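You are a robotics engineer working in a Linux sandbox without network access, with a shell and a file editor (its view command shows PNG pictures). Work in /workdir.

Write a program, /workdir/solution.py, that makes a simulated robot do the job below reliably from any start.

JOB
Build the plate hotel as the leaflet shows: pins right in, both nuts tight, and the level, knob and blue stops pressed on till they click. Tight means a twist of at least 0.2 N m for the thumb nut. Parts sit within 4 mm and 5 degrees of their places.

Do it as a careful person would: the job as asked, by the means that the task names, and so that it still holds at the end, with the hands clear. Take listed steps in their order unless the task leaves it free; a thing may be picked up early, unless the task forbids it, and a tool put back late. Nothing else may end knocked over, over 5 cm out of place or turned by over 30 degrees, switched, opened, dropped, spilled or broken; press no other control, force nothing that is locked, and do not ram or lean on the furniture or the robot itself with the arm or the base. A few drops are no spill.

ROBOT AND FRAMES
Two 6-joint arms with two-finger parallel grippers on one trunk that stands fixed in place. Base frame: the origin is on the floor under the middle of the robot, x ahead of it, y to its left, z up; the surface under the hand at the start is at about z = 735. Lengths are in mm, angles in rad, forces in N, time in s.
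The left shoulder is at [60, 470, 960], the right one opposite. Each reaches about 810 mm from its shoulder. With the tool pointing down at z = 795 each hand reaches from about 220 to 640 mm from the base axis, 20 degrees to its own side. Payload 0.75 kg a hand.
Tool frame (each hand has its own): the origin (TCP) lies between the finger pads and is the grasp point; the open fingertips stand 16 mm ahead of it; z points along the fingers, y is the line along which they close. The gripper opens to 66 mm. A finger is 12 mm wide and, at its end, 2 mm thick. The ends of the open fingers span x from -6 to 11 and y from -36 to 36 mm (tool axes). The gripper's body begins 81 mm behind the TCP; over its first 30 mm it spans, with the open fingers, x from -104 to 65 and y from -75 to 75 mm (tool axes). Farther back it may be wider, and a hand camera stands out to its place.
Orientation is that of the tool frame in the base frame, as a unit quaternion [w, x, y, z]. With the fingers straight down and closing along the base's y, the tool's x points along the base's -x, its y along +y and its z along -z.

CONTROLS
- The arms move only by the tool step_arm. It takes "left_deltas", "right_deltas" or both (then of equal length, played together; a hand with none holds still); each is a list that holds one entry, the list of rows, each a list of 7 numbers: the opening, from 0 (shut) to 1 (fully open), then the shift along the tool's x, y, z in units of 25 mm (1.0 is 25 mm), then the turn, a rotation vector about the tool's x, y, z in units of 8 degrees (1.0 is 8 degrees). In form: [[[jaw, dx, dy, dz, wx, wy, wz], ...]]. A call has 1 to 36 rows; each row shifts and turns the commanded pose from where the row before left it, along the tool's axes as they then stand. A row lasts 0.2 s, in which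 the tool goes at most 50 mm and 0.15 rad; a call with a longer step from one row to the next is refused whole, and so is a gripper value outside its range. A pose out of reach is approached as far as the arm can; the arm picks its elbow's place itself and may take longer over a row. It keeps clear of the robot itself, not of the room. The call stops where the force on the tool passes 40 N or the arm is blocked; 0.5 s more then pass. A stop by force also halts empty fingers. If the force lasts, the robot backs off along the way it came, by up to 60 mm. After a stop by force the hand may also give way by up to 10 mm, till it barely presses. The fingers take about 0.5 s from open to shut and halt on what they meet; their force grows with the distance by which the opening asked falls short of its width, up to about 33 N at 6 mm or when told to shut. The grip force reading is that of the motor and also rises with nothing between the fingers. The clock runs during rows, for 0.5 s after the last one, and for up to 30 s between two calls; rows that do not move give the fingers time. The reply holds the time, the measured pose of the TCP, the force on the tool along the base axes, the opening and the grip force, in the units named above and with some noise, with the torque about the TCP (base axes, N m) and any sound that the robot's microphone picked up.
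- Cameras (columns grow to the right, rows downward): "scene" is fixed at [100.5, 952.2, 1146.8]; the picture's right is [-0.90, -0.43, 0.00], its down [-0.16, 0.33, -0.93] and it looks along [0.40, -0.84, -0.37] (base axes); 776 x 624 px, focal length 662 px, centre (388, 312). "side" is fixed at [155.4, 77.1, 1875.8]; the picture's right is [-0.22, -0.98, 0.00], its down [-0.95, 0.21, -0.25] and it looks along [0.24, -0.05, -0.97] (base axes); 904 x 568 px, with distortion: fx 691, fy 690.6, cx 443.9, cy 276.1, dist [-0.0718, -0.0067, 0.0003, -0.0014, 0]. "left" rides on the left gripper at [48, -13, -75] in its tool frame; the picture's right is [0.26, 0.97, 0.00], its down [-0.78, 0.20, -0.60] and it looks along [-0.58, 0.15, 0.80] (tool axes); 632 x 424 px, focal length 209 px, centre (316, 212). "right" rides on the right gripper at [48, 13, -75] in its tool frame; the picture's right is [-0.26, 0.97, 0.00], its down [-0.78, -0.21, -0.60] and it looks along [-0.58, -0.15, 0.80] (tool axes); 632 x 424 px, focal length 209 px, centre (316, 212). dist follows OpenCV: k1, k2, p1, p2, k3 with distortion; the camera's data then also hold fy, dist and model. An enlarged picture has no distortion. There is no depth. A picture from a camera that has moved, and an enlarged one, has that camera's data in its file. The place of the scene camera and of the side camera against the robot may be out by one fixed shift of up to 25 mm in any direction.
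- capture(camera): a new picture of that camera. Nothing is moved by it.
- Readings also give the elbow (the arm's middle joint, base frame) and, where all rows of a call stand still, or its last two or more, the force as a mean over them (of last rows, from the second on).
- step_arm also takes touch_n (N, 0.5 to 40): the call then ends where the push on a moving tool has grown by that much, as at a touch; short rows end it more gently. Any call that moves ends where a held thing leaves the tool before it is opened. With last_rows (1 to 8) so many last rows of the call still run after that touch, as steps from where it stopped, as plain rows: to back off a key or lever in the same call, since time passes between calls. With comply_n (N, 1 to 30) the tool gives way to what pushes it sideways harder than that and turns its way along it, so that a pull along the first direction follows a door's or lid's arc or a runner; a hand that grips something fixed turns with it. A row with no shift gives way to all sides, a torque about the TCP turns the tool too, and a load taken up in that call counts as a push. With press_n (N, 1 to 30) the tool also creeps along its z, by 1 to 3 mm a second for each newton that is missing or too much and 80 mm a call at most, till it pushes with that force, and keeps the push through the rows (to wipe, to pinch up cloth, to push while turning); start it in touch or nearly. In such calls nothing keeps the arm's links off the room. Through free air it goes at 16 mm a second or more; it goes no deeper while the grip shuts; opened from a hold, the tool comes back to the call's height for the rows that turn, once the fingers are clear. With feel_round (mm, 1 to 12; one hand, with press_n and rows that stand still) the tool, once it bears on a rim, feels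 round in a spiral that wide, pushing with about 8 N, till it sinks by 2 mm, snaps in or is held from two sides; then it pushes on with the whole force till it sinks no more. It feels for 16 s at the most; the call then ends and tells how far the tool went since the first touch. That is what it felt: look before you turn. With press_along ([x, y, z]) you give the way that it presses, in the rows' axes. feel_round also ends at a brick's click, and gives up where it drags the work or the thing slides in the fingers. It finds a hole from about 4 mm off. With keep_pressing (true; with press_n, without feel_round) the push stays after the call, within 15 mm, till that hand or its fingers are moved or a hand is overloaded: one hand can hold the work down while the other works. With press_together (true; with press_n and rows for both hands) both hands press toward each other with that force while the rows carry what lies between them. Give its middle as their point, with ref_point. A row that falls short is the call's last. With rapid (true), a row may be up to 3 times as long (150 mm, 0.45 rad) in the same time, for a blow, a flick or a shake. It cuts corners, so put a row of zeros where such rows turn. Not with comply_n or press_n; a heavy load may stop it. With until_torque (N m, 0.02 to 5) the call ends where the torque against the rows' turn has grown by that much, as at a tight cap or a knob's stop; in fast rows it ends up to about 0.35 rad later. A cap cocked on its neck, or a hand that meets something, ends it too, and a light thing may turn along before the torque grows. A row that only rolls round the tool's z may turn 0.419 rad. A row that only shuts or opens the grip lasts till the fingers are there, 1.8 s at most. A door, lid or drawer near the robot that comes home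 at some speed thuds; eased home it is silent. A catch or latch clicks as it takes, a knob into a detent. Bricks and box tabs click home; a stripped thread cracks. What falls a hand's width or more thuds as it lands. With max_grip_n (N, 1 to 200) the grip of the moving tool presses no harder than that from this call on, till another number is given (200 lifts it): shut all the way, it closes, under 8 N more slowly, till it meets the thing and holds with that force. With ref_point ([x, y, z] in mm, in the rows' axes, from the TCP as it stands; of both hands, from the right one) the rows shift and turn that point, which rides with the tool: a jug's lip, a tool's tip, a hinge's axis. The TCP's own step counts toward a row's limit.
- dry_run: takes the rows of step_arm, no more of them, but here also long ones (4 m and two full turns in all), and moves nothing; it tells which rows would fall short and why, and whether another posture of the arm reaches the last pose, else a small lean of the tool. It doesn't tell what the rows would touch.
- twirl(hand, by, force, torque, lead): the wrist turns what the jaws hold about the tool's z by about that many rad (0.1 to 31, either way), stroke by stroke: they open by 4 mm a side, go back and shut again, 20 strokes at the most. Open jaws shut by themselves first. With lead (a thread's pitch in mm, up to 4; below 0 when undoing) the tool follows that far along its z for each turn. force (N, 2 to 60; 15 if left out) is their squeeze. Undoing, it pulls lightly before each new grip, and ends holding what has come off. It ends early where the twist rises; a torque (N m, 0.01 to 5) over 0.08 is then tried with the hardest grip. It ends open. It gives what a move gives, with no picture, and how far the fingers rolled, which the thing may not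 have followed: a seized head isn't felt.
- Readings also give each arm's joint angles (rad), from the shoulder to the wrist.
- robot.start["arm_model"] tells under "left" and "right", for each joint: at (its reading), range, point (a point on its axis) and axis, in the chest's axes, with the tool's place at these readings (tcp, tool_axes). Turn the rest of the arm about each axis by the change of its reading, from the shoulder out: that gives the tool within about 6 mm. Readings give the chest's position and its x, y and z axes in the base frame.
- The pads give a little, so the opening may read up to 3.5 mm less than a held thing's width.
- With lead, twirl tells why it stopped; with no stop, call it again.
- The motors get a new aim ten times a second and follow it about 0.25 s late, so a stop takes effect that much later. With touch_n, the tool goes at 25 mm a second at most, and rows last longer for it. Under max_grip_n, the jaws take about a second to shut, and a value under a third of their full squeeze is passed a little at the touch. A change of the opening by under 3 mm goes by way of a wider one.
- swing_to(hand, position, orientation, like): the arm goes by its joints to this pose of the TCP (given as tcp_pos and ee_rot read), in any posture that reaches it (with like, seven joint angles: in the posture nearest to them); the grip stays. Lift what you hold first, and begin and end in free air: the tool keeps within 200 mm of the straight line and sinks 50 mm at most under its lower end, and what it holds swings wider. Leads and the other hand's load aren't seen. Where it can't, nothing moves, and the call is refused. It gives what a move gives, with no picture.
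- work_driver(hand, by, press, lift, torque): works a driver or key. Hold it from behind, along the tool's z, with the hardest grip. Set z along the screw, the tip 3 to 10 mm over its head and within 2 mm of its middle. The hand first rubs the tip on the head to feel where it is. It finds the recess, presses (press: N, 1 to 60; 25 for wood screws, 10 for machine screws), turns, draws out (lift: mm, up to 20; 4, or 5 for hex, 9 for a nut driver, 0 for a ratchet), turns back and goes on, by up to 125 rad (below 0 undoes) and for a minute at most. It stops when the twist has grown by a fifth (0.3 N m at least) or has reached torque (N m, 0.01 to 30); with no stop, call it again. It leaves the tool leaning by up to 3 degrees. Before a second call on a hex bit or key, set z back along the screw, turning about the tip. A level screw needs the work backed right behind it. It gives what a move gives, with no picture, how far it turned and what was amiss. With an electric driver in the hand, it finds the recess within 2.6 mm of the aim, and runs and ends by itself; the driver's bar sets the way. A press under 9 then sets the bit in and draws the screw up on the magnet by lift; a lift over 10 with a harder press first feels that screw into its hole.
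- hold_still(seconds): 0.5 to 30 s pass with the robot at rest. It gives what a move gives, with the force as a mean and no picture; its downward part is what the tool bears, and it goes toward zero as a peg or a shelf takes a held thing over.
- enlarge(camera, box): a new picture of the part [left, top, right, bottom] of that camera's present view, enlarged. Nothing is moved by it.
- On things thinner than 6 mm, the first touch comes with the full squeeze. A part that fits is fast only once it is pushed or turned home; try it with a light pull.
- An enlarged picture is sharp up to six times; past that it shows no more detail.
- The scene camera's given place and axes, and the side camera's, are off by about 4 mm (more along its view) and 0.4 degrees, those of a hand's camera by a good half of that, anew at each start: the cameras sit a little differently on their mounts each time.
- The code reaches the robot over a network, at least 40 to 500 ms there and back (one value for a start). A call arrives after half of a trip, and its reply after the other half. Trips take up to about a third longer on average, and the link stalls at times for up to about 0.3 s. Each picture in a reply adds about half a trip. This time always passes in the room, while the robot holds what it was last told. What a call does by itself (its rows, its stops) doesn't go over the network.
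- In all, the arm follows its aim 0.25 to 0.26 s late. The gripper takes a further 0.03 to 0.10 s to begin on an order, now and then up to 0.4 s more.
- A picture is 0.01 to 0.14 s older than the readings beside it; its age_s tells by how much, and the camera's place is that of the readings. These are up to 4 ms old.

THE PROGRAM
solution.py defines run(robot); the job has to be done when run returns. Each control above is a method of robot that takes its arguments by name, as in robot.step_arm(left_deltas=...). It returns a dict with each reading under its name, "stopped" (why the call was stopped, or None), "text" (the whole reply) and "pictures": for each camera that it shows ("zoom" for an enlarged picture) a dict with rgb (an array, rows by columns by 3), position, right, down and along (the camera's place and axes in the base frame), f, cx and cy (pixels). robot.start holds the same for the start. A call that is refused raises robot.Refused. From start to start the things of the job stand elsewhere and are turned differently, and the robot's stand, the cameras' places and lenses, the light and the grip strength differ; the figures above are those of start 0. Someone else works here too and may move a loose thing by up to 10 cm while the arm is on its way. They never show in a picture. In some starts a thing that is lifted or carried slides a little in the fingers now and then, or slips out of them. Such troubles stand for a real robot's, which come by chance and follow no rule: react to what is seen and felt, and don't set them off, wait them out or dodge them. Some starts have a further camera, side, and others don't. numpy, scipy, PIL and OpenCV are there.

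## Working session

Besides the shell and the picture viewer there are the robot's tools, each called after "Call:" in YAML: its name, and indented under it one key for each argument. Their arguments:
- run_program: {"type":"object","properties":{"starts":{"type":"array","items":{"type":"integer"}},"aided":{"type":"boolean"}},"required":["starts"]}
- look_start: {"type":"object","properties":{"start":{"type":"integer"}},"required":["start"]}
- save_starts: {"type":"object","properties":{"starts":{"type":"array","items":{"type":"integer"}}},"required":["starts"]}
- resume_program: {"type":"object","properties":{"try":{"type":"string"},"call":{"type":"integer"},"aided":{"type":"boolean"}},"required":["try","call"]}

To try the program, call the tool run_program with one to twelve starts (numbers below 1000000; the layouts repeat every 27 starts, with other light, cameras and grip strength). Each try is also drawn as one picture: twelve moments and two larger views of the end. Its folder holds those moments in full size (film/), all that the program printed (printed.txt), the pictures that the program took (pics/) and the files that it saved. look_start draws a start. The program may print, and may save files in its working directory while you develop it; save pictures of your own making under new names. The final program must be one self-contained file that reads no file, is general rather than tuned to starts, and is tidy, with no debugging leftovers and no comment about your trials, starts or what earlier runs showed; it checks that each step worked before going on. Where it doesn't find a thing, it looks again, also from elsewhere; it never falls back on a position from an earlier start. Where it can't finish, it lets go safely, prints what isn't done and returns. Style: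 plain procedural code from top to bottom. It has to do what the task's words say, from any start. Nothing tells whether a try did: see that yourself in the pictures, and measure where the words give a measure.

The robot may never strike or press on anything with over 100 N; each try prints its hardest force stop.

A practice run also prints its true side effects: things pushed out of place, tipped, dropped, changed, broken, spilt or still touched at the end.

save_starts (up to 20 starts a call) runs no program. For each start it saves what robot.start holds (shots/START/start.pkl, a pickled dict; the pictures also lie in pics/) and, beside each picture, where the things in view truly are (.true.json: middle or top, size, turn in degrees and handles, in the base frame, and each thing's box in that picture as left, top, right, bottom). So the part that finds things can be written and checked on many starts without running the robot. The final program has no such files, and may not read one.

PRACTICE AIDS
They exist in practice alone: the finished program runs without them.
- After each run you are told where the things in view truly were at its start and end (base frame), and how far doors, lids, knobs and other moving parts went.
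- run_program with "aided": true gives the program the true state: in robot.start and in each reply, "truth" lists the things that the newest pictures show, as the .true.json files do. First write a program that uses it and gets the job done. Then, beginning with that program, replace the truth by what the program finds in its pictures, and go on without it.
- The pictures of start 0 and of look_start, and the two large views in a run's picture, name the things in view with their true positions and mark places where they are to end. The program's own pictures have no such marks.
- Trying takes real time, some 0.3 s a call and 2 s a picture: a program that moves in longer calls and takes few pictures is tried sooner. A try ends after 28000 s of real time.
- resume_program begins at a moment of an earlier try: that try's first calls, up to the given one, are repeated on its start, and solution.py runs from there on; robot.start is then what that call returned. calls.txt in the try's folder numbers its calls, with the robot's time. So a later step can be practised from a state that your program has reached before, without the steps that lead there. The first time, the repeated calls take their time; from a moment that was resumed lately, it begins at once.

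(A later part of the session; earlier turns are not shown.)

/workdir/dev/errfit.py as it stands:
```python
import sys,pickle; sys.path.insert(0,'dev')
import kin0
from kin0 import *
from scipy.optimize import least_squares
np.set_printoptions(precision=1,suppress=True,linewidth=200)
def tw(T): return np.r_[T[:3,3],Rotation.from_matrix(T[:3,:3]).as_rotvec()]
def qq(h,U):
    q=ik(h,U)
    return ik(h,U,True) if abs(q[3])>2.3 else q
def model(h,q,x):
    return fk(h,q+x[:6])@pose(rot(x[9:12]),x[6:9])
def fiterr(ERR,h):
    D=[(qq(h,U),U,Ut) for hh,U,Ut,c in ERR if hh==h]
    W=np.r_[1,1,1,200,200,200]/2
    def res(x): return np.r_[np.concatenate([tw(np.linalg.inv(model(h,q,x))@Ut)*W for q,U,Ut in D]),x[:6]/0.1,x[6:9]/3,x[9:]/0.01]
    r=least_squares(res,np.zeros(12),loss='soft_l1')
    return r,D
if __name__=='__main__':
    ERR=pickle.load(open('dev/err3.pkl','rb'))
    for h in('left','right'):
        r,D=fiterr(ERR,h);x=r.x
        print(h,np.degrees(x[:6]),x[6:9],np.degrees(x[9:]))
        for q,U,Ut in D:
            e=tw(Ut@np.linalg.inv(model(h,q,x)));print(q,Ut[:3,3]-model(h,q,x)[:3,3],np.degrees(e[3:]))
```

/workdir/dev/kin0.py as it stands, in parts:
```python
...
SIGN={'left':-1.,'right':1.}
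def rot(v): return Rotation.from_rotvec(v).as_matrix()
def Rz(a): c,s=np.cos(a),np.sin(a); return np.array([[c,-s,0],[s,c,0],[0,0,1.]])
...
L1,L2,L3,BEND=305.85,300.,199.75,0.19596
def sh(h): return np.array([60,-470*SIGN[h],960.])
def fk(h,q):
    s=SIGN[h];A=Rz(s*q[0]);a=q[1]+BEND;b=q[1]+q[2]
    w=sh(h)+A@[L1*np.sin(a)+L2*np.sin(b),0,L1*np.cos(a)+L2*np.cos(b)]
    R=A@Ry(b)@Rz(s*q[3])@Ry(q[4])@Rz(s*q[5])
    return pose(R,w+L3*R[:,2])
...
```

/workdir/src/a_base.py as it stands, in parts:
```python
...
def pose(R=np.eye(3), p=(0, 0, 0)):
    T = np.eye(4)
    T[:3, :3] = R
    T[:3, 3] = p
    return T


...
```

```bash
cd /workdir; cat > /tmp/e.py <<'E'
import sys; sys.path.insert(0,'dev')
from errfit import *
ERR=pickle.load(open('dev/err3.pkl','rb'))
def model2(h,q,x):
    S=pose(p=sh(h))
    r2=L1*np.sin(q[1]+BEND);r3=L2*np.sin(q[1]+q[2]);T=fk(h,q);r4=(T[:3,2]@(Rz(SIGN[h]*q[0])[:,0]))*L3
    g=np.array([0,x[18]*(r2+0.6*r3+0.2*r4)/400,x[19]*(r3+0.3*r4)/300,0,x[20]*r4/200,0])
    return S@pose(rot(x[15:18]),x[12:15])@np.linalg.inv(S)@fk(h,q+x[:6]+g)@pose(rot(x[9:12]),x[6:9])
for h in('left','right'):
  D=[(qq(h,U),U,Ut) for hh,U,Ut,c in ERR if hh==h]
  W=np.r_[1,1,1,200,200,200]/2
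  for pr in([1e-3,1e-6,0.03],[30,1e-6,1e-5],[30,0.03,1e-5],[30,0.03,0.03]):
    def res(x): return np.r_[np.concatenate([tw(np.linalg.inv(model2(h,q,x))@Ut)*W for q,U,Ut in D]),x[:6]/0.1,x[6:9]/3,x[9:12]/0.01,x[12:15]/pr[0],x[15:18]/pr[1],x[18:]/pr[2]]
    r=least_squares(res,np.zeros(21),loss='soft_l1',x_scale='jac');x=r.x
    E=np.array([np.r_[Ut[:3,3]-model2(h,q,x)[:3,3],np.degrees(tw(Ut@np.linalg.inv(model2(h,q,x)))[3:])] for q,U,Ut in D])
    print(h,round(r.cost),np.degrees(x[:6]),x[6:9],np.degrees(x[9:12]),x[12:15],np.degrees(x[15:18]),np.degrees(x[18:]),np.median(np.abs(E),0).round(2).tolist())
  if h=='left':
    for (q,U,Ut),e in zip(D,E): print(q,e)
E
python3 /tmp/e.py
```

```text
left 133 [ 1.6 -4.2  3.5 -1.  -5.8 -0.9] [7.9 0.7 2.2] [-0.4  0.2  0. ] [-0.  0. -0.] [-0.  0. -0.] [ 1.9 -0.4  0.3] [2.87, 5.26, 0.97, 0.39, 0.37, 0.2]
left 42 [ 0.4 -0.3 -0.  -1.2 -5.5 -1.9] [ 0.9  0.8 -2.6] [0.1 0.4 0. ] [-20.1  -0.8  -4.1] [-0.  0. -0.] [ 0. -0. -0.] [0.7, 0.87, 0.55, 0.27, 0.32, 0.18]
left 41 [ 0.4 -0.3 -0.  -1.3 -5.5 -1.8] [ 0.9  0.9 -2.7] [0.  0.3 0. ] [-20.   -0.5  -4. ] [-0.2  0.2 -0. ] [ 0.  0. -0.] [0.66, 0.72, 0.6, 0.24, 0.34, 0.18]
left 41 [ 0.4 -0.7  0.1 -1.3 -5.4 -1.8] [ 0.9  0.9 -3.1] [0.  0.4 0. ] [-19.7  -0.6  -5.3] [-0.2  0.2 -0. ] [ 0.2 -0.2 -0.3] [0.55, 0.73, 0.67, 0.23, 0.33, 0.18]
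[ 1.   0.4  1.9 -0.   0.8  0. ] [ 0.6 -1.  -0.7 -0.1  0.   0. ]
[ 0.6  0.5  1.9  0.9  1.  -2.2] [ 1.1  0.7  0.3 -0.2  0.3  0.4]
[ 0.6  0.2  2.1 -0.   0.8 -0. ] [ 0.  -0.7 -0.  -0.2 -0.2  0. ]
[ 0.6 -0.1  2.6  0.3  0.  -0.3] [ 2.9  0.3 -2.3 -1.8  0.6  0. ]
[ 0.2  0.4  2.   0.7  1.1 -2.1] [ 0.4 -0.2 -0.3 -0.1 -0.4  0.2]
[ 1.1  0.4  2.  -0.8  1.1  2.1] [ 0.2  0.1 -1.   0.4 -0.   0.2]
[ 0.1  0.1  2.1 -0.1  0.9  0.2] [-0.2  0.6  0.1 -0.3 -0.3 -0.1]
[ 0.2 -0.2  2.7 -1.4  0.2  1.4] [ 1.2  1.6 -0.3  0.2 -0.5 -0.1]
[-0.5  0.2  2.2  0.7  1.1 -2.1] [-0.5 -0.4  0.1 -0.1 -0.5  0.1]
[ 0.6  0.3  2.1 -0.8  1.2  2.3] [-0.1  1.8  1.1 -0.5  0.3  0.1]
[ 0.5  0.6  1.4 -0.1  1.1  0. ] [ 0.2 -1.2  0.5  0.3  0.1 -0. ]
[ 0.5  0.3  2.2 -0.6  0.1  0.6] [-2.3 -2.1 -0.6 -0.3  0.7 -0.7]
[ 0.1  0.7  1.5  0.7  1.2 -1.9] [ 0.1  0.6  0.9  0.2 -0.5  0.1]
[ 0.8  0.7  1.5 -0.8  1.2  1.9] [ 0.  -0.1 -1.1  0.6 -0.2  0.2]
[ 0.3  0.5  1.5 -0.1  1.1  0.1] [ 1.9 -1.2  1.9  0.6  1.1 -0.2]
[ 0.3  0.2  2.3 -1.2  0.1  1.2] [-2.   1.   0.2  0.1  0.2 -0.6]
[-0.1  0.6  1.6  0.7  1.1 -1.9] [ 0.1  0.5  1.2  0.2 -0.4  0.1]
[ 0.7  0.7  1.6 -0.8  1.2  2. ] [ 0.5 -0.7 -1.4  0.8 -0.   0.5]
[ 0.2  0.6  1.4 -0.1  1.1  0.1] [ 0.6  0.3 -2.5 -0.4  0.  -0.2]
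[ 0.2  0.3  2.2 -1.1  0.1  1.1] [-0.7 -0.8  0.4  0.1  1.1 -0.3]
[ 0.5  0.7  1.5 -0.8  1.3  1.9] [ 1.3  0.3  2.1 -0.8  0.4  0.5]
[ 0.2  0.6  1.8 -0.4  0.2  0.4] [-9.5  1.8 -6.4  0.2  1.4 -0.2]
[ 0.5  1.1  0.8 -0.8  1.4  1.7] [-0.9  0.7  2.3 -0.2 -0.5  0.4]
[ 0.4  1.   0.8 -0.1  1.4  0. ] [-1.6  0.7  0.2  0.6  0.4  0.1]
[ 0.4  0.5  1.9 -0.3  0.2  0.2] [-0.  -2.5  0.1 -0.   0.9 -0. ]
[ 0.7  1.   1.  -0.8  1.4  1.7] [-0.1  1.2 -1.4  0.4 -0.   0.2]
[ 0.8  0.7  1.2  0.   1.2 -0. ] [ 0.2  0.5 -0.1 -0.2 -0.1  0.1]
[ 0.8  0.4  2.1  0.3  0.1 -0.4] [ 0.  -2.1 -0.3 -0.9  0.  -0.5]
[ 0.5  0.8  1.3  0.7  1.3 -1.9] [1.3 1.  0.6 0.1 0.1 0.2]
[ 1.2  0.7  1.4 -0.8  1.2  1.8] [-3.4  1.2  2.3 -0.9 -0.4 -0.7]
[ 0.7  0.8  1.3  0.   0.5 -0.1] [ 1.5 -0.1 -1.1 -0.1 -0.1 -0.2]
right 20 [-1.7  0.3 -0.1  2.6  1.8  4. ] [-2.6 -0.9  1.1] [-0.2  0.   0. ] [ 0. -0.  0.] [ 0. -0. -0.] [-0.5 -0.1  0.1] [0.85, 1.73, 0.57, 0.18, 0.25, 0.13]
right 8 [-0.9 -0.7  0.7  2.8  1.7  4.5] [-1.5 -0.9  0.4] [ 0.1 -0.2  0. ] [ 7.7 -1.1 -0.5] [ 0. -0. -0.] [-0. -0.  0.] [0.37, 0.23, 0.22, 0.09, 0.14, 0.09]
right 8 [-0.8 -0.5  0.7  2.8  1.7  4.5] [-1.5 -1.   0.4] [ 0.2 -0.1  0. ] [ 7.5 -1.4 -0.7] [ 0.1 -0.1 -0.1] [-0. -0.  0.] [0.36, 0.23, 0.37, 0.09, 0.13, 0.08]
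right 8 [-0.8 -0.3  0.6  2.8  1.6  4.5] [-1.6 -0.9  0.6] [ 0.2 -0.2  0. ] [ 7.3 -1.5 -0.1] [ 0.1 -0.1 -0.1] [-0.2  0.1  0.1] [0.29, 0.25, 0.29, 0.1, 0.14, 0.09]
```

```bash
cd /workdir && ls && ls dev src runs && cat src/a_base.py src/b_shape.py
```

```text
dev
pics
runs
shots
solution.py
src
start0
v
dev:
draw.py
err3.pkl
errfit.py
geo1.py
geo2.py
geo3.py
kin0.py
models0.py
mont.py
obs_hand.pkl
obs_static.pkl
ortho.py
views3.pkl

runs:
001_start0
004_start3
005_start2
005_start3
006_start3
006_start4
006_start5
006_start6
007_start3

src:
a_base.py
b_shape.py
d_fit.py
"""Builds the plate hotel.

The hand cameras fit edge models of the parts to their pictures. Every grip and
every fit is planned against a model of the room, steered by those pictures and
checked before the next one begins. Lengths are in mm, angles in rad.
"""
import itertools
from types import SimpleNamespace as Record

import cv2
import numpy as np
from numpy import cos, pi, radians, sin
from numpy.linalg import inv, norm
from scipy.spatial.transform import Rotation

cv2.setNumThreads(1)
EX, EY, EZ = np.eye(3)


# ---------------------------------------------------------------- poses

def rot_x(a):
    return np.array([[1, 0, 0], [0, cos(a), -sin(a)], [0, sin(a), cos(a)]])


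def rot_y(a):
    return np.array([[cos(a), 0, sin(a)], [0, 1, 0], [-sin(a), 0, cos(a)]])


def rot_z(a):
    return np.array([[cos(a), -sin(a), 0], [sin(a), cos(a), 0], [0, 0, 1]])


def turn(vector):
    return cv2.Rodrigues(np.array(vector, float))[0]


def turn_vector(R):
    return Rotation.from_matrix(R[:3, :3]).as_rotvec()


def pose(R=np.eye(3), p=(0, 0, 0)):
    T = np.eye(4)
    T[:3, :3] = R
    T[:3, 3] = p
    return T


def shift(x, y=None, z=None):
    return pose(p=x if y is None else (x, y, z))


def twist_pose(d):
    return pose(turn(d[3:]), d[:3])


def twist_of(T):
    return np.r_[T[:3, 3], turn_vector(T)]


def apply(T, points):
    return np.asarray(points, float) @ T[:3, :3].T + T[:3, 3]


def blend(A, B, t):
    return pose(A[:3, :3] @ turn(t * turn_vector(A[:3, :3].T @ B[:3, :3])),
                A[:3, 3] + t * (B[:3, 3] - A[:3, 3]))


def unit(v):
    return v / np.maximum(norm(v, axis=-1, keepdims=True), 1e-12)


def wrap(a):
    return (a + pi) % (2 * pi) - pi


def yaw_of(T):
    return np.arctan2(T[1, 0], T[0, 0])


# ---------------------------------------------------------------- shapes
# A shape is a set of convex solids. Its edge samples are rows of
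# [point, tangent, normal of one face, normal of the other, solid, smooth].

def axis_frame(axis):
    """Maps (u, v, along) to x, y, z for a solid drawn out along x, y or z."""
    return {"x": np.array([EY, EZ, EX]), "y": np.array([EX, EZ, EY]), "z": np.eye(3)}[axis]


def prism(axis, outline, lo, hi, step=2.5):
    """A convex outline drawn out from lo to hi along the axis."""
    F, P = axis_frame(axis), np.array(outline, float)
    side = np.roll(P, -1, 0) - P
    out = unit(np.c_[side[:, 1], -side[:, 0], np.zeros(len(P))])
    out *= np.sign(out[0, :2] @ (P[0] - P.mean(0)))
    low, high = np.c_[P, np.full(len(P), lo)], np.c_[P, np.full(len(P), hi)]
    edges = []
    for i in range(len(P)):
        j = (i + 1) % len(P)
        edges += [(low[i], low[j], out[i], -EZ), (high[i], high[j], out[i], EZ),
                  (low[j], high[j], out[i], out[j])]
    rows = []
    for a, b, n1, n2 in edges:
        count = int(round(norm(b - a) / step - 0.3))
        for k in range(count):
            rows.append(np.r_[(a + (b - a) * (k + 0.5) / count) @ F, unit(b - a) @ F,
                              n1 @ F, n2 @ F, 0, 0])
    planes = np.c_[np.vstack([out, -EZ, EZ]) @ F, np.r_[(out * low).sum(1), -lo, hi]]
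    return Record(planes=planes, samples=np.array(rows).reshape(-1, 14), cones=[],
                  corners=np.vstack([low, high]) @ F)


def box(x0, x1, y0, y1, z0, z1, step=2.5):
    x0, x1, y0, y1 = min(x0, x1), max(x0, x1), min(y0, y1), max(y0, y1)
    return prism("z", [(x0, y0), (x1, y0), (x1, y1), (x0, y1)], z0, z1, step)


def circle_samples(F, centre, r, h, n1, n2, smooth, step=1.5):
    a = np.linspace(0, 2 * pi, max(12, int(2 * pi * r / step)), endpoint=False)
    out = np.c_[cos(a), sin(a), 0 * a]
    return np.c_[(out * r + [*centre, h]) @ F, np.c_[-sin(a), cos(a), 0 * a] @ F,
                 (out * n1[0] + EZ * n1[1]) @ F, (out * n2[0] + EZ * n2[1]) @ F,
                 0 * a, smooth + 0 * a]


def lathe(axis, centre, profile):
    """A convex round solid; the profile lists (radius, height) from bottom to top."""
    F, P = axis_frame(axis), np.array(profile, float)
    side = np.diff(P, axis=0)
    normals = np.vstack([[0, -1], unit(np.c_[side[:, 1], -side[:, 0]]), [0, 1]])
    samples = [circle_samples(F, centre, *P[i], normals[i], normals[i + 1],
                              normals[i] @ normals[i + 1] > 0.6) for i in range(len(P))]
    a = np.arange(8) * pi / 4
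    ring = np.c_[cos(a), sin(a)] * P[:, 0].max() + centre
    solid = prism(axis, ring, P[0, 1], P[-1, 1], step=1e3)
    solid.samples = np.vstack(samples)
    solid.cones = [(F, np.array([*centre, 0.0]), P[i], P[i + 1], normals[i + 1])
                   for i in range(len(side)) if norm(side[i]) > 2]
    return solid


def rounded(r, lo, hi, below, above):
    """The profile of a cylinder whose rims are rounded by these radii."""
    arc = radians([15, 45, 75])
    bottom = [(r - below * (1 - sin(a)), lo + below * (1 - cos(a))) for a in [0, *arc[1:2], pi / 2]]
    top = [(r - above * (1 - cos(a)), hi - above * (1 - sin(a))) for a in [0, *arc[1:2], pi / 2]]
    return (bottom if below else [(r, lo)]) + (top if above else [(r, hi)])


def hole(axis, centre, r, h, facing):
    """The rim of a hole in a face that looks along (+1) or against (-1) the axis."""
    samples = circle_samples(axis_frame(axis), centre, r, h, (0, facing), (0, facing), 0)
    return Record(planes=None, samples=samples, cones=[])


def make_shape(items):
    solids = [s for s in items if s.planes is not None]
    samples, cones = [], []
    for i, item in enumerate(solids + [s for s in items if s.planes is None]):
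        samples.append(item.samples + np.eye(14)[12] * i)
        cones += [(i, *c) for c in item.cones]
    shape = Record(planes=np.vstack([s.planes for s in solids]), cones=cones,
                   first=np.cumsum([0] + [len(s.planes) for s in solids[:-1]]),
                   corners=[s.corners for s in solids])
    shape.lo, shape.hi = np.vstack(shape.corners).min(0), np.vstack(shape.corners).max(0)
    S = np.vstack(samples)
    point, n1, n2 = S[:, :3], S[:, 6:9], S[:, 9:12]
    past1, past2 = [depth_outside(shape, point + 0.4 * (a - b)) < 0 for a, b in ((n1, n2), (n2, n1))]
    outside = depth_outside(shape, point + 0.4 * (n1 + n2)) > 0
    seam = ((n1 * n2).sum(1) < 0.6) & outside & (past1 != past2)
    shape.all_samples = S
    shape.kept = (outside | (past1 != past2)) & ~seam
    shape.samples = S[shape.kept]
    return shape


def depth_outside(shape, points):
    """About how far the points lie outside the shape (negative inside)."""
    height = points @ shape.planes[:, :3].T - shape.planes[:, 3]
    return np.maximum.reduceat(height, shape.first, axis=1).min(1)


def sight_blocked(shape, eye, points, grow=-0.2):
    """For each point and solid, whether the solid stands between the eye and the point."""
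    N = shape.planes[:, :3].astype(np.float32)
    room = (shape.planes[:, 3] + grow - N @ eye).astype(np.float32)
    rate = (points - eye).astype(np.float32) @ N.T
    t = room / np.where(np.abs(rate) < 1e-6, 1e-6, rate)
    enter = np.maximum.reduceat(np.where(rate <= -1e-6, t, 0), shape.first, axis=1)
    leave = np.minimum.reduceat(np.where(rate > -1e-6, t, 1), shape.first, axis=1)
    return enter < np.minimum(leave, 1)


def facing_edges(shape, eye):
    """The edge samples that face the eye (shape frame); the last column marks outlines."""
    S = shape.samples
    view = unit(eye - S[:, :3])
    f1, f2 = (S[:, 6:9] * view).sum(1), (S[:, 9:12] * view).sum(1)
    outline = np.minimum(f1, f2) < 0
    keep = (np.maximum(f1, f2) > 0.02) & (outline | (S[:, 13] == 0))
    rows = [np.c_[S[:, :13], outline][keep]]
    for i, F, centre, a, b, n in shape.cones:
        e = F @ eye - centre
        c = (n @ a - n[1] * e[2]) / max(n[0] * np.hypot(e[0], e[1]), 1e-9)
        if abs(c) < 1:
            count = int(norm(b - a) / 1.5)
            along = a + (b - a) * (np.arange(count)[:, None] + 0.5) / count
            for angle in np.arctan2(e[1], e[0]) + np.arccos(c) * np.array([1, -1]):
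                B = np.array([[cos(angle), sin(angle), 0], EZ])
                rest = np.r_[unit(b - a) @ B @ F, n @ B @ F, n @ B @ F, i, 1]
                rows.append(np.c_[(along @ B + centre) @ F, np.tile(rest, (count, 1))])
    return np.vstack(rows)
```

```bash
cd /workdir && cat src/d_fit.py dev/models0.py
```

```text
# ---------------------------------------------------------------- fitting shapes to pictures
# Poses here are in the camera's frame: x right, y down, z along the view.

def make_picture(raw):
    rgb = np.asarray(raw["rgb"])[..., :3]
    tone = np.log(cv2.GaussianBlur(rgb.astype(np.float32), (0, 0), 0.7) + 25)
    return Record(rgb=rgb, tone=tone, f=float(raw["f"]), size=np.array(rgb.shape[1::-1]),
                  centre=np.array([raw["cx"], raw["cy"]]) - 0.5,
                  pose=pose(Rotation.from_matrix(np.array([raw["right"], raw["down"], raw["along"]]).T)
                            .as_matrix(), raw["position"]))


def project(picture, points):
    return points[..., :2] / np.maximum(points[..., 2:], 1e-3) * picture.f + picture.centre


def in_picture(picture, points, margin=4):
    uv = project(picture, points)
    return (points[..., 2] > 20) & (uv > margin).all(-1) & (uv < picture.size - 1 - margin).all(-1)


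def read_pixels(image, uv):
    flat = uv.reshape(len(uv), -1, 2).astype(np.float32)
    found = cv2.remap(image, flat, None, cv2.INTER_LINEAR, borderMode=cv2.BORDER_REPLICATE)
    return found.reshape(uv.shape[:-1] + image.shape[2:])


def unhidden(points, blockers):
    """Which camera-frame points no blocker (shape, pose, margin) hides."""
    free = np.ones(len(points), bool)
    for shape, T, margin in blockers:
        back = inv(T)
        eye, local = back[:3, 3], apply(back, points)
        rate = np.where(np.abs(local - eye) < 1e-6, 1e-6, local - eye)
        t = np.sort([(shape.lo - 2 * margin - eye) / rate, (shape.hi + 2 * margin - eye) / rate], axis=0)
        near = free & (np.maximum(t[0].max(1), 0) < np.minimum(t[1].min(1), 1))
        if near.any():
            free[near] = ~sight_blocked(shape, eye, local[near], margin).any(1)
    return free


def edges_in_view(pictures, bodies, T, blockers, spacing=3.5):
    """The visible edge samples of bodies [(shape, pose in T's frame)].

    Rows of [point, tangent, outline, index of the sharpest picture of it, index of the body].
    """
    rows = []
    for i, (shape, B) in enumerate(bodies):
        eye = inv(T @ B)[:3, 3]
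        S = facing_edges(shape, eye)
        X = apply(T @ B, S[:, :3])
        which, scale = np.full(len(S), -1), np.zeros(len(S))
        for k in np.argsort([p.f for p in pictures]):
            seen = in_picture(pictures[k], X)
            which[seen], scale[seen] = k, pictures[k].f / X[seen, 2]
        keep = np.arange(len(S)) * 0.618034 % 1 < 2 * scale / spacing
        if keep.any():
            S, X, which = S[keep], X[keep], which[keep]
            own = sight_blocked(shape, eye, S[:, :3])
            keep = ~(own & (S[:, 12:13] != np.arange(own.shape[1]))).any(1)
            others = [(s, T @ C, -0.2) for j, (s, C) in enumerate(bodies) if j != i]
            keep[keep] = unhidden(X[keep], list(blockers) + others)
            rows.append(np.c_[apply(B, S[:, :3]), S[:, 3:6] @ B[:3, :3].T, S[:, 13], which,
                              np.full(len(S), i)][keep])
    return np.vstack(rows + [np.zeros((0, 9))])


def edge_geometry(picture, S, T):
    """Pixel, normal and the normal's rate of change with a twist of T, for each sample."""
    X, D = apply(T, S[:, :3]), S[:, 3:6] @ T[:3, :3].T
    tangent = D[:, :2] - X[:, :2] * D[:, 2:] / X[:, 2:]
    usable = norm(tangent, axis=1) > 0.25
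    normal = unit(tangent) @ [[0, 1], [-1, 0]]
    slope = np.c_[normal, -(normal * X[:, :2]).sum(1) / X[:, 2]] * picture.f / X[:, 2:] @ T[:3, :3]
    return project(picture, X), normal, np.c_[slope, np.cross(S[:, :3], slope)], usable


def edge_peaks(picture, uv, normal, reach):
    """Where along each normal the picture has an edge, and how distinct it is (0 to 1)."""
    across = np.arange(-reach - 2, reach + 3.0)
    tangent = normal @ [[0, 1], [-1, 0]]
    grid = (uv[:, None, None] + across[None, :, None, None] * normal[:, None, None]
            + np.array([-1.5, 0, 1.5])[None, None, :, None] * tangent[:, None, None])
    tone = read_pixels(picture.tone, grid)
    mean = tone.mean(2)
    step = norm(mean[:, 2:] - mean[:, :-2], axis=2) / 2
    skew = norm(tone[:, 1:-1, 2] - tone[:, 1:-1, 0], axis=2) / 3
    left, mid, right = step[:, :-2], step[:, 1:-1], step[:, 2:]
    peak = (mid >= left) & (mid > right) & (skew[:, 1:-1] < 0.5 * mid + 0.004)
    offset = across[2:-2] + 0.5 * (left - right) / np.minimum(left - 2 * mid + right, -1e-6) * peak
    strength = np.maximum(mid - 0.015, 0)
    return offset, peak * strength / (strength + 0.06)


def edge_equations(pictures, S, T, width):
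    """Soft matches of the samples to picture edges about width pixels off."""
    J, miss, weight = np.zeros((len(S), 6)), np.zeros(len(S)), np.zeros(len(S))
    usable = np.zeros(len(S), bool)
    for k, picture in enumerate(pictures):
        mine = S[:, 7] == k
        if mine.any():
            uv, normal, J[mine], usable[mine] = edge_geometry(picture, S[mine], T)
            offset, strength = edge_peaks(picture, uv, normal, int(2.5 * width + 1))
            belief = strength * np.exp(-0.5 * (offset / width) ** 2)
            total = belief.sum(1)
            miss[mine] = (belief * offset).sum(1) / (total + 1e-9)
            weight[mine] = total / (total + 0.25) * usable[mine]
    return J, miss, weight, usable


def fit_pose(pictures, bodies, T, spread, blockers=(), widths=(6, 4, 3, 2, 1.4, 1), prior=None):
    """Moves T so that the bodies' edges meet those in the pictures.

    spread gives the prior's deviations for a twist of T (or its covariance). Returns the
    pose, its covariance, the share of the outline that was matched and the sample count.
    """
    prior = T if prior is None else prior
    spread = np.asarray(spread, float)
    belief = inv(spread if spread.ndim == 2 else np.diag(spread ** 2))
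    result = Record(pose=T, cov=inv(belief), match=0.0, count=0, score=0.0)
    for stage, width in enumerate(widths):
        if stage % 2 == 0:
            S = edges_in_view(pictures, bodies, T, blockers)
            if len(S) < 8:
                return result
        for _ in range(3):
            J, miss, weight, usable = edge_equations(pictures, S, T, width)
            w = weight / (1.5 * max(width, 1)) ** 2
            info = (J.T * w) @ J + belief
            step = np.linalg.solve(info, J.T @ (w * miss) - belief @ twist_of(inv(prior) @ T))
            T = T @ twist_pose(step)
            if np.abs(J @ step).mean() < 0.05 * width:
                break
    outline = usable & (S[:, 6] > 0)
    return Record(pose=T, cov=inv(info), count=int(outline.sum()), score=float(weight.sum()),
                  match=float((weight[outline] > 0.4).mean()) if outline.any() else 0.0)


def m_foot(d):
    it=[box(-165,165,-100,100,0,d.ph,4)]
    for sx in(-60,60):
        a,b,c=d.sw,d.sd,d.ch;y=d.sy;ia,ib=d.iw,d.idp
        for s in(-1,1):
            it.append(prism('y',[(sx+s*a,d.ph),(sx+s*a,d.sh),(sx+s*(ia+c),d.sh),(sx+s*ia,d.sh-d.cz),(sx+s*ia,d.ph)],y-b,y+b))
            it.append(prism('x',[(y+s*b,d.ph),(y+s*b,d.sh),(y+s*(ib+c),d.sh),(y+s*ib,d.sh-d.cz),(y+s*ib,d.ph)],sx-ia,sx+ia))
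            it.append(hole('y',(sx,d.hz),d.hr,y+s*b,s))
    it.append(lathe('z',(d.rx,d.ry),[(d.ro,d.ph),(d.ro,d.rh)]))
    it.append(hole('z',(d.rx,d.ry),d.ri,d.rh,1))
    for s in(-1,1):
        it.append(box(d.px+s*d.pw,d.px+s*(d.pw-d.pt),d.py-d.pd,d.py+d.pd,d.ph,d.pz))
        for t in(-1,1):
            it.append(box(d.px+s*(d.pw-d.pt),d.px+s*d.pg,d.py+t*d.pd,d.py+t*(d.pd-d.pt),d.ph,d.pz))
    return it
D_foot=dict(ph=14,sw=31.5,sd=13.5,ch=2,cz=3,sy=76,iw=25.5,idp=7.5,sh=54,hz=34,hr=3.7,rx=-136,ry=-60,ro=17,ri=13.5,rh=20,px=138,py=-59,pw=17.5,pd=15.5,pt=3,pz=30,pg=3.5)
def m_upright(d):
    t=d.t;w=d.w
    it=[box(-w,w,-t,t,0,d.w1),box(-w,-d.ww,-t,t,d.w1,d.L),box(d.ww,w,-t,t,d.w1,d.L),box(-d.ww,d.ww,-t,t,d.w2,d.w3),box(-d.ww,d.ww,-t,t,d.w4,d.L)]
    it.append(lathe('z',(0,0),[(d.sr,d.L),(d.sr,d.top-1.5),(d.sr-1,d.top)]))
    for z in(d.p1,d.p2):
        it.append(box(-d.pw,d.pw,-d.py,-d.pi,z-d.pl,z))
        for s in(-1,1): it.append(box(s*d.pw,s*d.px,-d.pi,-t,z-d.pl,z))
    for s in(-1,1): it.append(hole('y',(0,d.hz),d.hr,s*t,s))
    return it
D_upright=dict(t=7,w=25,w1=76,w2=116,w3=146,w4=172,ww=9,L=185,top=208,sr=3,p1=71,p2=141,pl=20,pw=20,px=16.5,py=16,pi=13,hz=20,hr=3.7)
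def m_nest(d):
    it=[box(-d.w,d.w,-85.5,85.5,d.z0,d.z1),box(-d.lw,d.lw,-85.5,d.ly,0,d.lz),box(-d.tw,d.tw,d.ty,d.tb,0,d.z0)]
    for a,b,o in((d.a0,d.a1,1),(d.b1,d.b0,-1)):
        for s in(-1,1):
            it.append(box(s*d.w,s*d.W,a,b,d.c0,d.c1))
            it.append(box(s*(d.W-d.wt),s*d.W,a,b,d.c1,d.c2))
            it.append(box(s*d.wx,s*(d.W-d.wt),a,a+o*d.wt,d.c1,d.c2))
    it.append(lathe('z',(0,d.py),[(d.pr,d.z1),(d.pr,d.pz-2),(d.pr-1,d.pz)]))
    return it
D_nest=dict(w=15,z0=22,z1=30,lw=24,ly=-81.5,lz=22,tw=15,ty=80.5,tb=85.4,a0=-62.5,a1=-43.5,b0=54,b1=73,W=47,c0=25,c1=29.6,c2=37,wt=3,wx=28,py=-74,pr=3,pz=40)
def m_bar(d):
    return [box(-85,85,-d.w,d.w,0,d.h),lathe('z',(0,0),[(d.pr,d.h),(d.pr,d.pz-2),(d.pr-1,d.pz)])]+[hole('z',(s*d.hx,0),d.hr,d.h,1) for s in(-1,1)]
D_bar=dict(w=13,h=10,pr=4,pz=22,hx=60,hr=4.2)
def m_pin(d):
    a=np.arange(6)*pi/3
    return [prism('y',np.c_[cos(a),sin(a)]*d.R,-d.h,0,1.5),lathe('y',(0,0),[(d.r,0),(d.r,d.L-2),(d.r-1.2,d.L)])]
D_pin=dict(R=9.1,h=28,r=3,L=31)
def m_post(d):
    it=[box(-d.bw,d.bw,-d.bd,d.bd,0,d.bz,1.5)]
    for s in(-1,1):
        it.append(box(-d.w,d.w,s*d.d,s*d.sd,d.bz,d.z,1.5));it.append(box(s*d.w,s*d.sw,-d.sd,d.sd,d.bz,d.z,1.5))
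    return it
D_post=dict(bw=14,bd=12,bz=41,w=26.5,d=5.5,sd=3.5,sw=24.5,z=58)
def m_target(d):
    it=[box(-d.w,d.w,-d.t,d.t,6,66,1.5),box(-d.bw,d.bw,-d.bd,d.bd,0,d.bz,1.5),box(-d.hw,d.hw,-d.hd,d.hd,d.bz,d.hz,1.5)]
    return it
D_target=dict(w=23,t=2,bw=30,bd=15,bz=5,hw=26.5,hd=5.5,hz=18)
def m_nut(d): return [lathe('z',(0,0),[(d.r0,0),(d.r0,d.z0)]),lathe('z',(0,0),[(d.r,d.z0),(d.r,d.z)]),hole('z',(0,0),d.hr,d.z,1)]
D_nut=dict(r0=7.5,z0=7,r=12.7,z=18,hr=3)
def m_stop(d): return [lathe('z',(0,0),rounded(d.r,0,d.z,1,d.e))]
D_stop=dict(r=9,z=18,e=2)
def m_knob(d): return [lathe('z',(0,0),[(d.r0,0),(d.r0,d.z0)]),lathe('z',(0,0),rounded(d.r,d.z0,d.z,d.e0,d.e))]
D_knob=dict(r0=11,z0=18,r=16,z=32,e0=2,e=3.5)
def m_level(d): return [lathe('z',(0,0),rounded(d.r,0,d.z,1,d.e)),hole('z',(0,0),d.hr,d.z,1)]
D_level=dict(r=13,z=15,e=2,hr=4.3)
```

```bash
cd /workdir && cat dev/kin0.py dev/geo1.py dev/draw.py
```

```text
import numpy as np, pickle, time
from scipy.spatial.transform import Rotation
SIGN={'left':-1.,'right':1.}
def rot(v): return Rotation.from_rotvec(v).as_matrix()
def Rz(a): c,s=np.cos(a),np.sin(a); return np.array([[c,-s,0],[s,c,0],[0,0,1.]])
def Ry(a): c,s=np.cos(a),np.sin(a); return np.array([[c,0,s],[0,1,0],[-s,0,c]])
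def Rx(a): c,s=np.cos(a),np.sin(a); return np.array([[1,0,0],[0,c,-s],[0,s,c]])
def pose(R=np.eye(3),p=(0,0,0)):
    T=np.eye(4);T[:3,:3]=R;T[:3,3]=p;return T
L1,L2,L3,BEND=305.85,300.,199.75,0.19596
def sh(h): return np.array([60,-470*SIGN[h],960.])
def fk(h,q):
    s=SIGN[h];A=Rz(s*q[0]);a=q[1]+BEND;b=q[1]+q[2]
    w=sh(h)+A@[L1*np.sin(a)+L2*np.sin(b),0,L1*np.cos(a)+L2*np.cos(b)]
    R=A@Ry(b)@Rz(s*q[3])@Ry(q[4])@Rz(s*q[5])
    return pose(R,w+L3*R[:,2])
def ik(h,T,flip=False):
    s=SIGN[h];w=T[:3,3]-L3*T[:3,2]-sh(h)
    hd=np.arctan2(w[1],w[0]);r=np.hypot(w[0],w[1]);d=np.linalg.norm(w)
    c=(d*d-L1*L1-L2*L2)/(2*L1*L2)
    if abs(c)>1: return None
    e=np.arccos(c);a=np.arctan2(r,w[2])-np.arctan2(L2*np.sin(e),L1+L2*c)
    M=(Rz(hd)@Ry(a+e)).T@T[:3,:3]
    k=-1 if flip else 1
    return np.array([s*hd,a-BEND,e+BEND,s*np.arctan2(k*M[1,2],k*M[0,2]),k*np.arccos(np.clip(M[2,2],-1,1)),s*np.arctan2(k*M[2,1],-k*M[2,0])])
def jac(h,q):
    T=fk(h,q);J=np.zeros((6,6))
    for j in range(6):
        d=np.zeros(6);d[j]=1e-5;U=fk(h,q+d)
        J[:3,j]=(U[:3,3]-T[:3,3])/1e-5;J[3:,j]=Rotation.from_matrix(U[:3,:3]@T[:3,:3].T).as_rotvec()/1e-5
    return J
def Tof(r,h):
    q=r[h+'_ee_rot'];return pose(Rotation.from_quat([q[1],q[2],q[3],q[0]]).as_matrix(),r[h+'_tcp_pos'])
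def qof(r,h): return np.array(r[h+'_joint angles'])[[0,1,3,4,5,6]]
def row(A,B,jaw):
    D=np.linalg.inv(A)@B
    return [jaw,*(D[:3,3]/25),*(Rotation.from_matrix(D[:3,:3]).as_rotvec()/np.radians(8))]
def quat(T):
    q=Rotation.from_matrix(T[:3,:3]).as_quat();return [q[3],q[0],q[1],q[2]]
class Arm:
    def __init__(s,robot,h): s.r=robot;s.h=h;s.jaw=1;s.log=[]
    def swing(s,q):
        T=fk(s.h,q);r=s.r.swing_to(hand=s.h,position=T[:3,3].tolist(),orientation=quat(T),like=np.insert(q,2,0).tolist());s.qc=np.array(q);return s.rec(r)
    def rec(s,r):
        s.last=r;s.log.append((s.qc.copy(),{k:v for k,v in r.items() if k not in('pictures',)}));return r
    def play(s,qs,**kw):
        for i in range(0,len(qs),36):
            rows=[]
            for q in qs[i:i+36]:
                rows.append(row(fk(s.h,s.qc),fk(s.h,q),s.jaw));s.qc=np.array(q)
            r=s.rec(s.r.step_arm(**{s.h+'_deltas':[np.array(rows).tolist()]},**kw))
            if r['stopped']: print('stopped',r['stopped'])
        return r
    def to(s,q,still=0,**kw):
        n=1
        while True:
            qs=[s.qc+(q-s.qc)*k/n for k in range(n+1)]
            rows=np.array([row(fk(s.h,a),fk(s.h,b),1) for a,b in zip(qs,qs[1:])])
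            if np.linalg.norm(rows[:,1:4],axis=1).max()<1.6 and np.linalg.norm(rows[:,4:],axis=1).max()<1.0: break
            n+=1
        return s.play(qs[1:]+[q]*still,**kw)
def aim(cam_target,dist,tilt,azim,roll=0):
    """tool pose pointing down, leaning by tilt toward azim"""
    R=Rz(azim)@Ry(np.pi-tilt)@Rz(roll)
    return pose(R,np.array(cam_target)-dist*R[:,2])
import sys,pickle,time; sys.path.insert(0,'dev')
for f in['src/a_base.py','src/b_shape.py','src/d_fit.py','dev/models0.py','dev/draw.py']: exec(open(f).read())
from mont import mont
names={'hotel foot':'foot','slotted upright':'upright','locking pin':'pin','plate nest':'nest','tie bar':'bar','target post':'post','camera target':'target','thumb nut':'nut','plate stop':'stop'}
SH={n:make_shape(globals()['m_'+n](Record(**globals()['D_'+n]))) for n in list(names.values())+['knob','level']}
def Tw(t):
    n=names[t['name']];c=t['centre'];R=rot_z(radians(t['yaw']))
    if n=='upright': return pose(R@rot_x(-pi/2),[c[0],c[1],742])@shift(0,0,-104)
    if n=='pin': return pose(R,[c[0],c[1],743])@shift(0,-1.5,0)
    return pose(R,[c[0],c[1],735])
def coarse(p,bodies,T,R=60):
    S=edges_in_view([p],bodies,T,());uv,n,J,us=edge_geometry(p,S,T)
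    gx=cv2.Sobel(p.tone,-1,1,0);gy=cv2.Sobel(p.tone,-1,0,1)
    best=None;o=np.arange(-R,R+1,2);O=np.stack(np.meshgrid(o,o),-1).reshape(-1,2)
    i=np.random.RandomState(0).permutation(len(S))[:250];uv=uv[i];n=n[i]
    G=uv[None]+O[:,None]
    a=norm(read_pixels(gx,G)*n[None,:,0:1]+read_pixels(gy,G)*n[None,:,1:2],axis=2)/8
    b=norm(read_pixels(gx,G)*n[None,:,1:2]-read_pixels(gy,G)*n[None,:,0:1],axis=2)/8
    a=np.maximum(a-b,0)
    sc=(a/(a+0.06)).mean(1);d=O[sc.argmax()]
    return shift(*(d*T[2,3]/p.f),0)@T
if __name__=='__main__':
  OBS=[];ims=[];lab=[]
  for s in(3,2):
    o=pickle.load(open(f'runs/005_start{s}/z.pkl','rb'));corr={}
    for i,(cam,nm,t,raw) in enumerate(o):
        if t is None: continue
        n=names[nm];p=make_picture(raw);B=[(SH[n],np.eye(4))]
        T=inv(p.pose)@shift(corr.get(cam,np.zeros(3)))@Tw(t)
        t0=time.time()
        T=coarse(p,B,T,70 if n=='foot' else 40)
        r=fit_pose([p],B,T,[8,8,8,.02,.02,.02])
        if n=='foot': corr[cam]=(p.pose@r.pose)[:3,3]-Tw(t)[:3,3];print(corr)
        print(s,i,cam,n,round(r.match,2),r.count,round(time.time()-t0,2))
        if r.match>0.45: OBS.append((n,raw,r.pose))
        if (s,i) in[(3,15),(3,16),(3,19),(3,17),(2,24),(2,25)]: ims.append(draw([p],[(B,r.pose)],s=1));lab.append((s,i))
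  pickle.dump(OBS,open('dev/obs_static.pkl','wb'))
  mont(ims,'v/a.png',cols=3,w=776,labels=lab)
def draw(pictures,groups,k=0,s=2,gamma=0.7):
    p=pictures[k]
    im=cv2.resize((255*(p.rgb/255.)**gamma).astype(np.uint8),None,fx=s,fy=s,interpolation=cv2.INTER_CUBIC)
    for g in groups:
        bodies,T=g[:2];bl=g[2] if len(g)>2 else ()
        S=edges_in_view([p],bodies,T,bl)
        if not len(S): continue
        J,miss,w,us=edge_equations([p],S,T,1)
        uv=(project(p,apply(T,S[:,:3]))+0.5)*s-0.5
        for u,ww in zip(uv,w): cv2.circle(im,(int(u[0]*8),int(u[1]*8)),8,(0,255,0) if ww>0.4 else (255,0,0),-1,cv2.LINE_AA,3)
    return im
```

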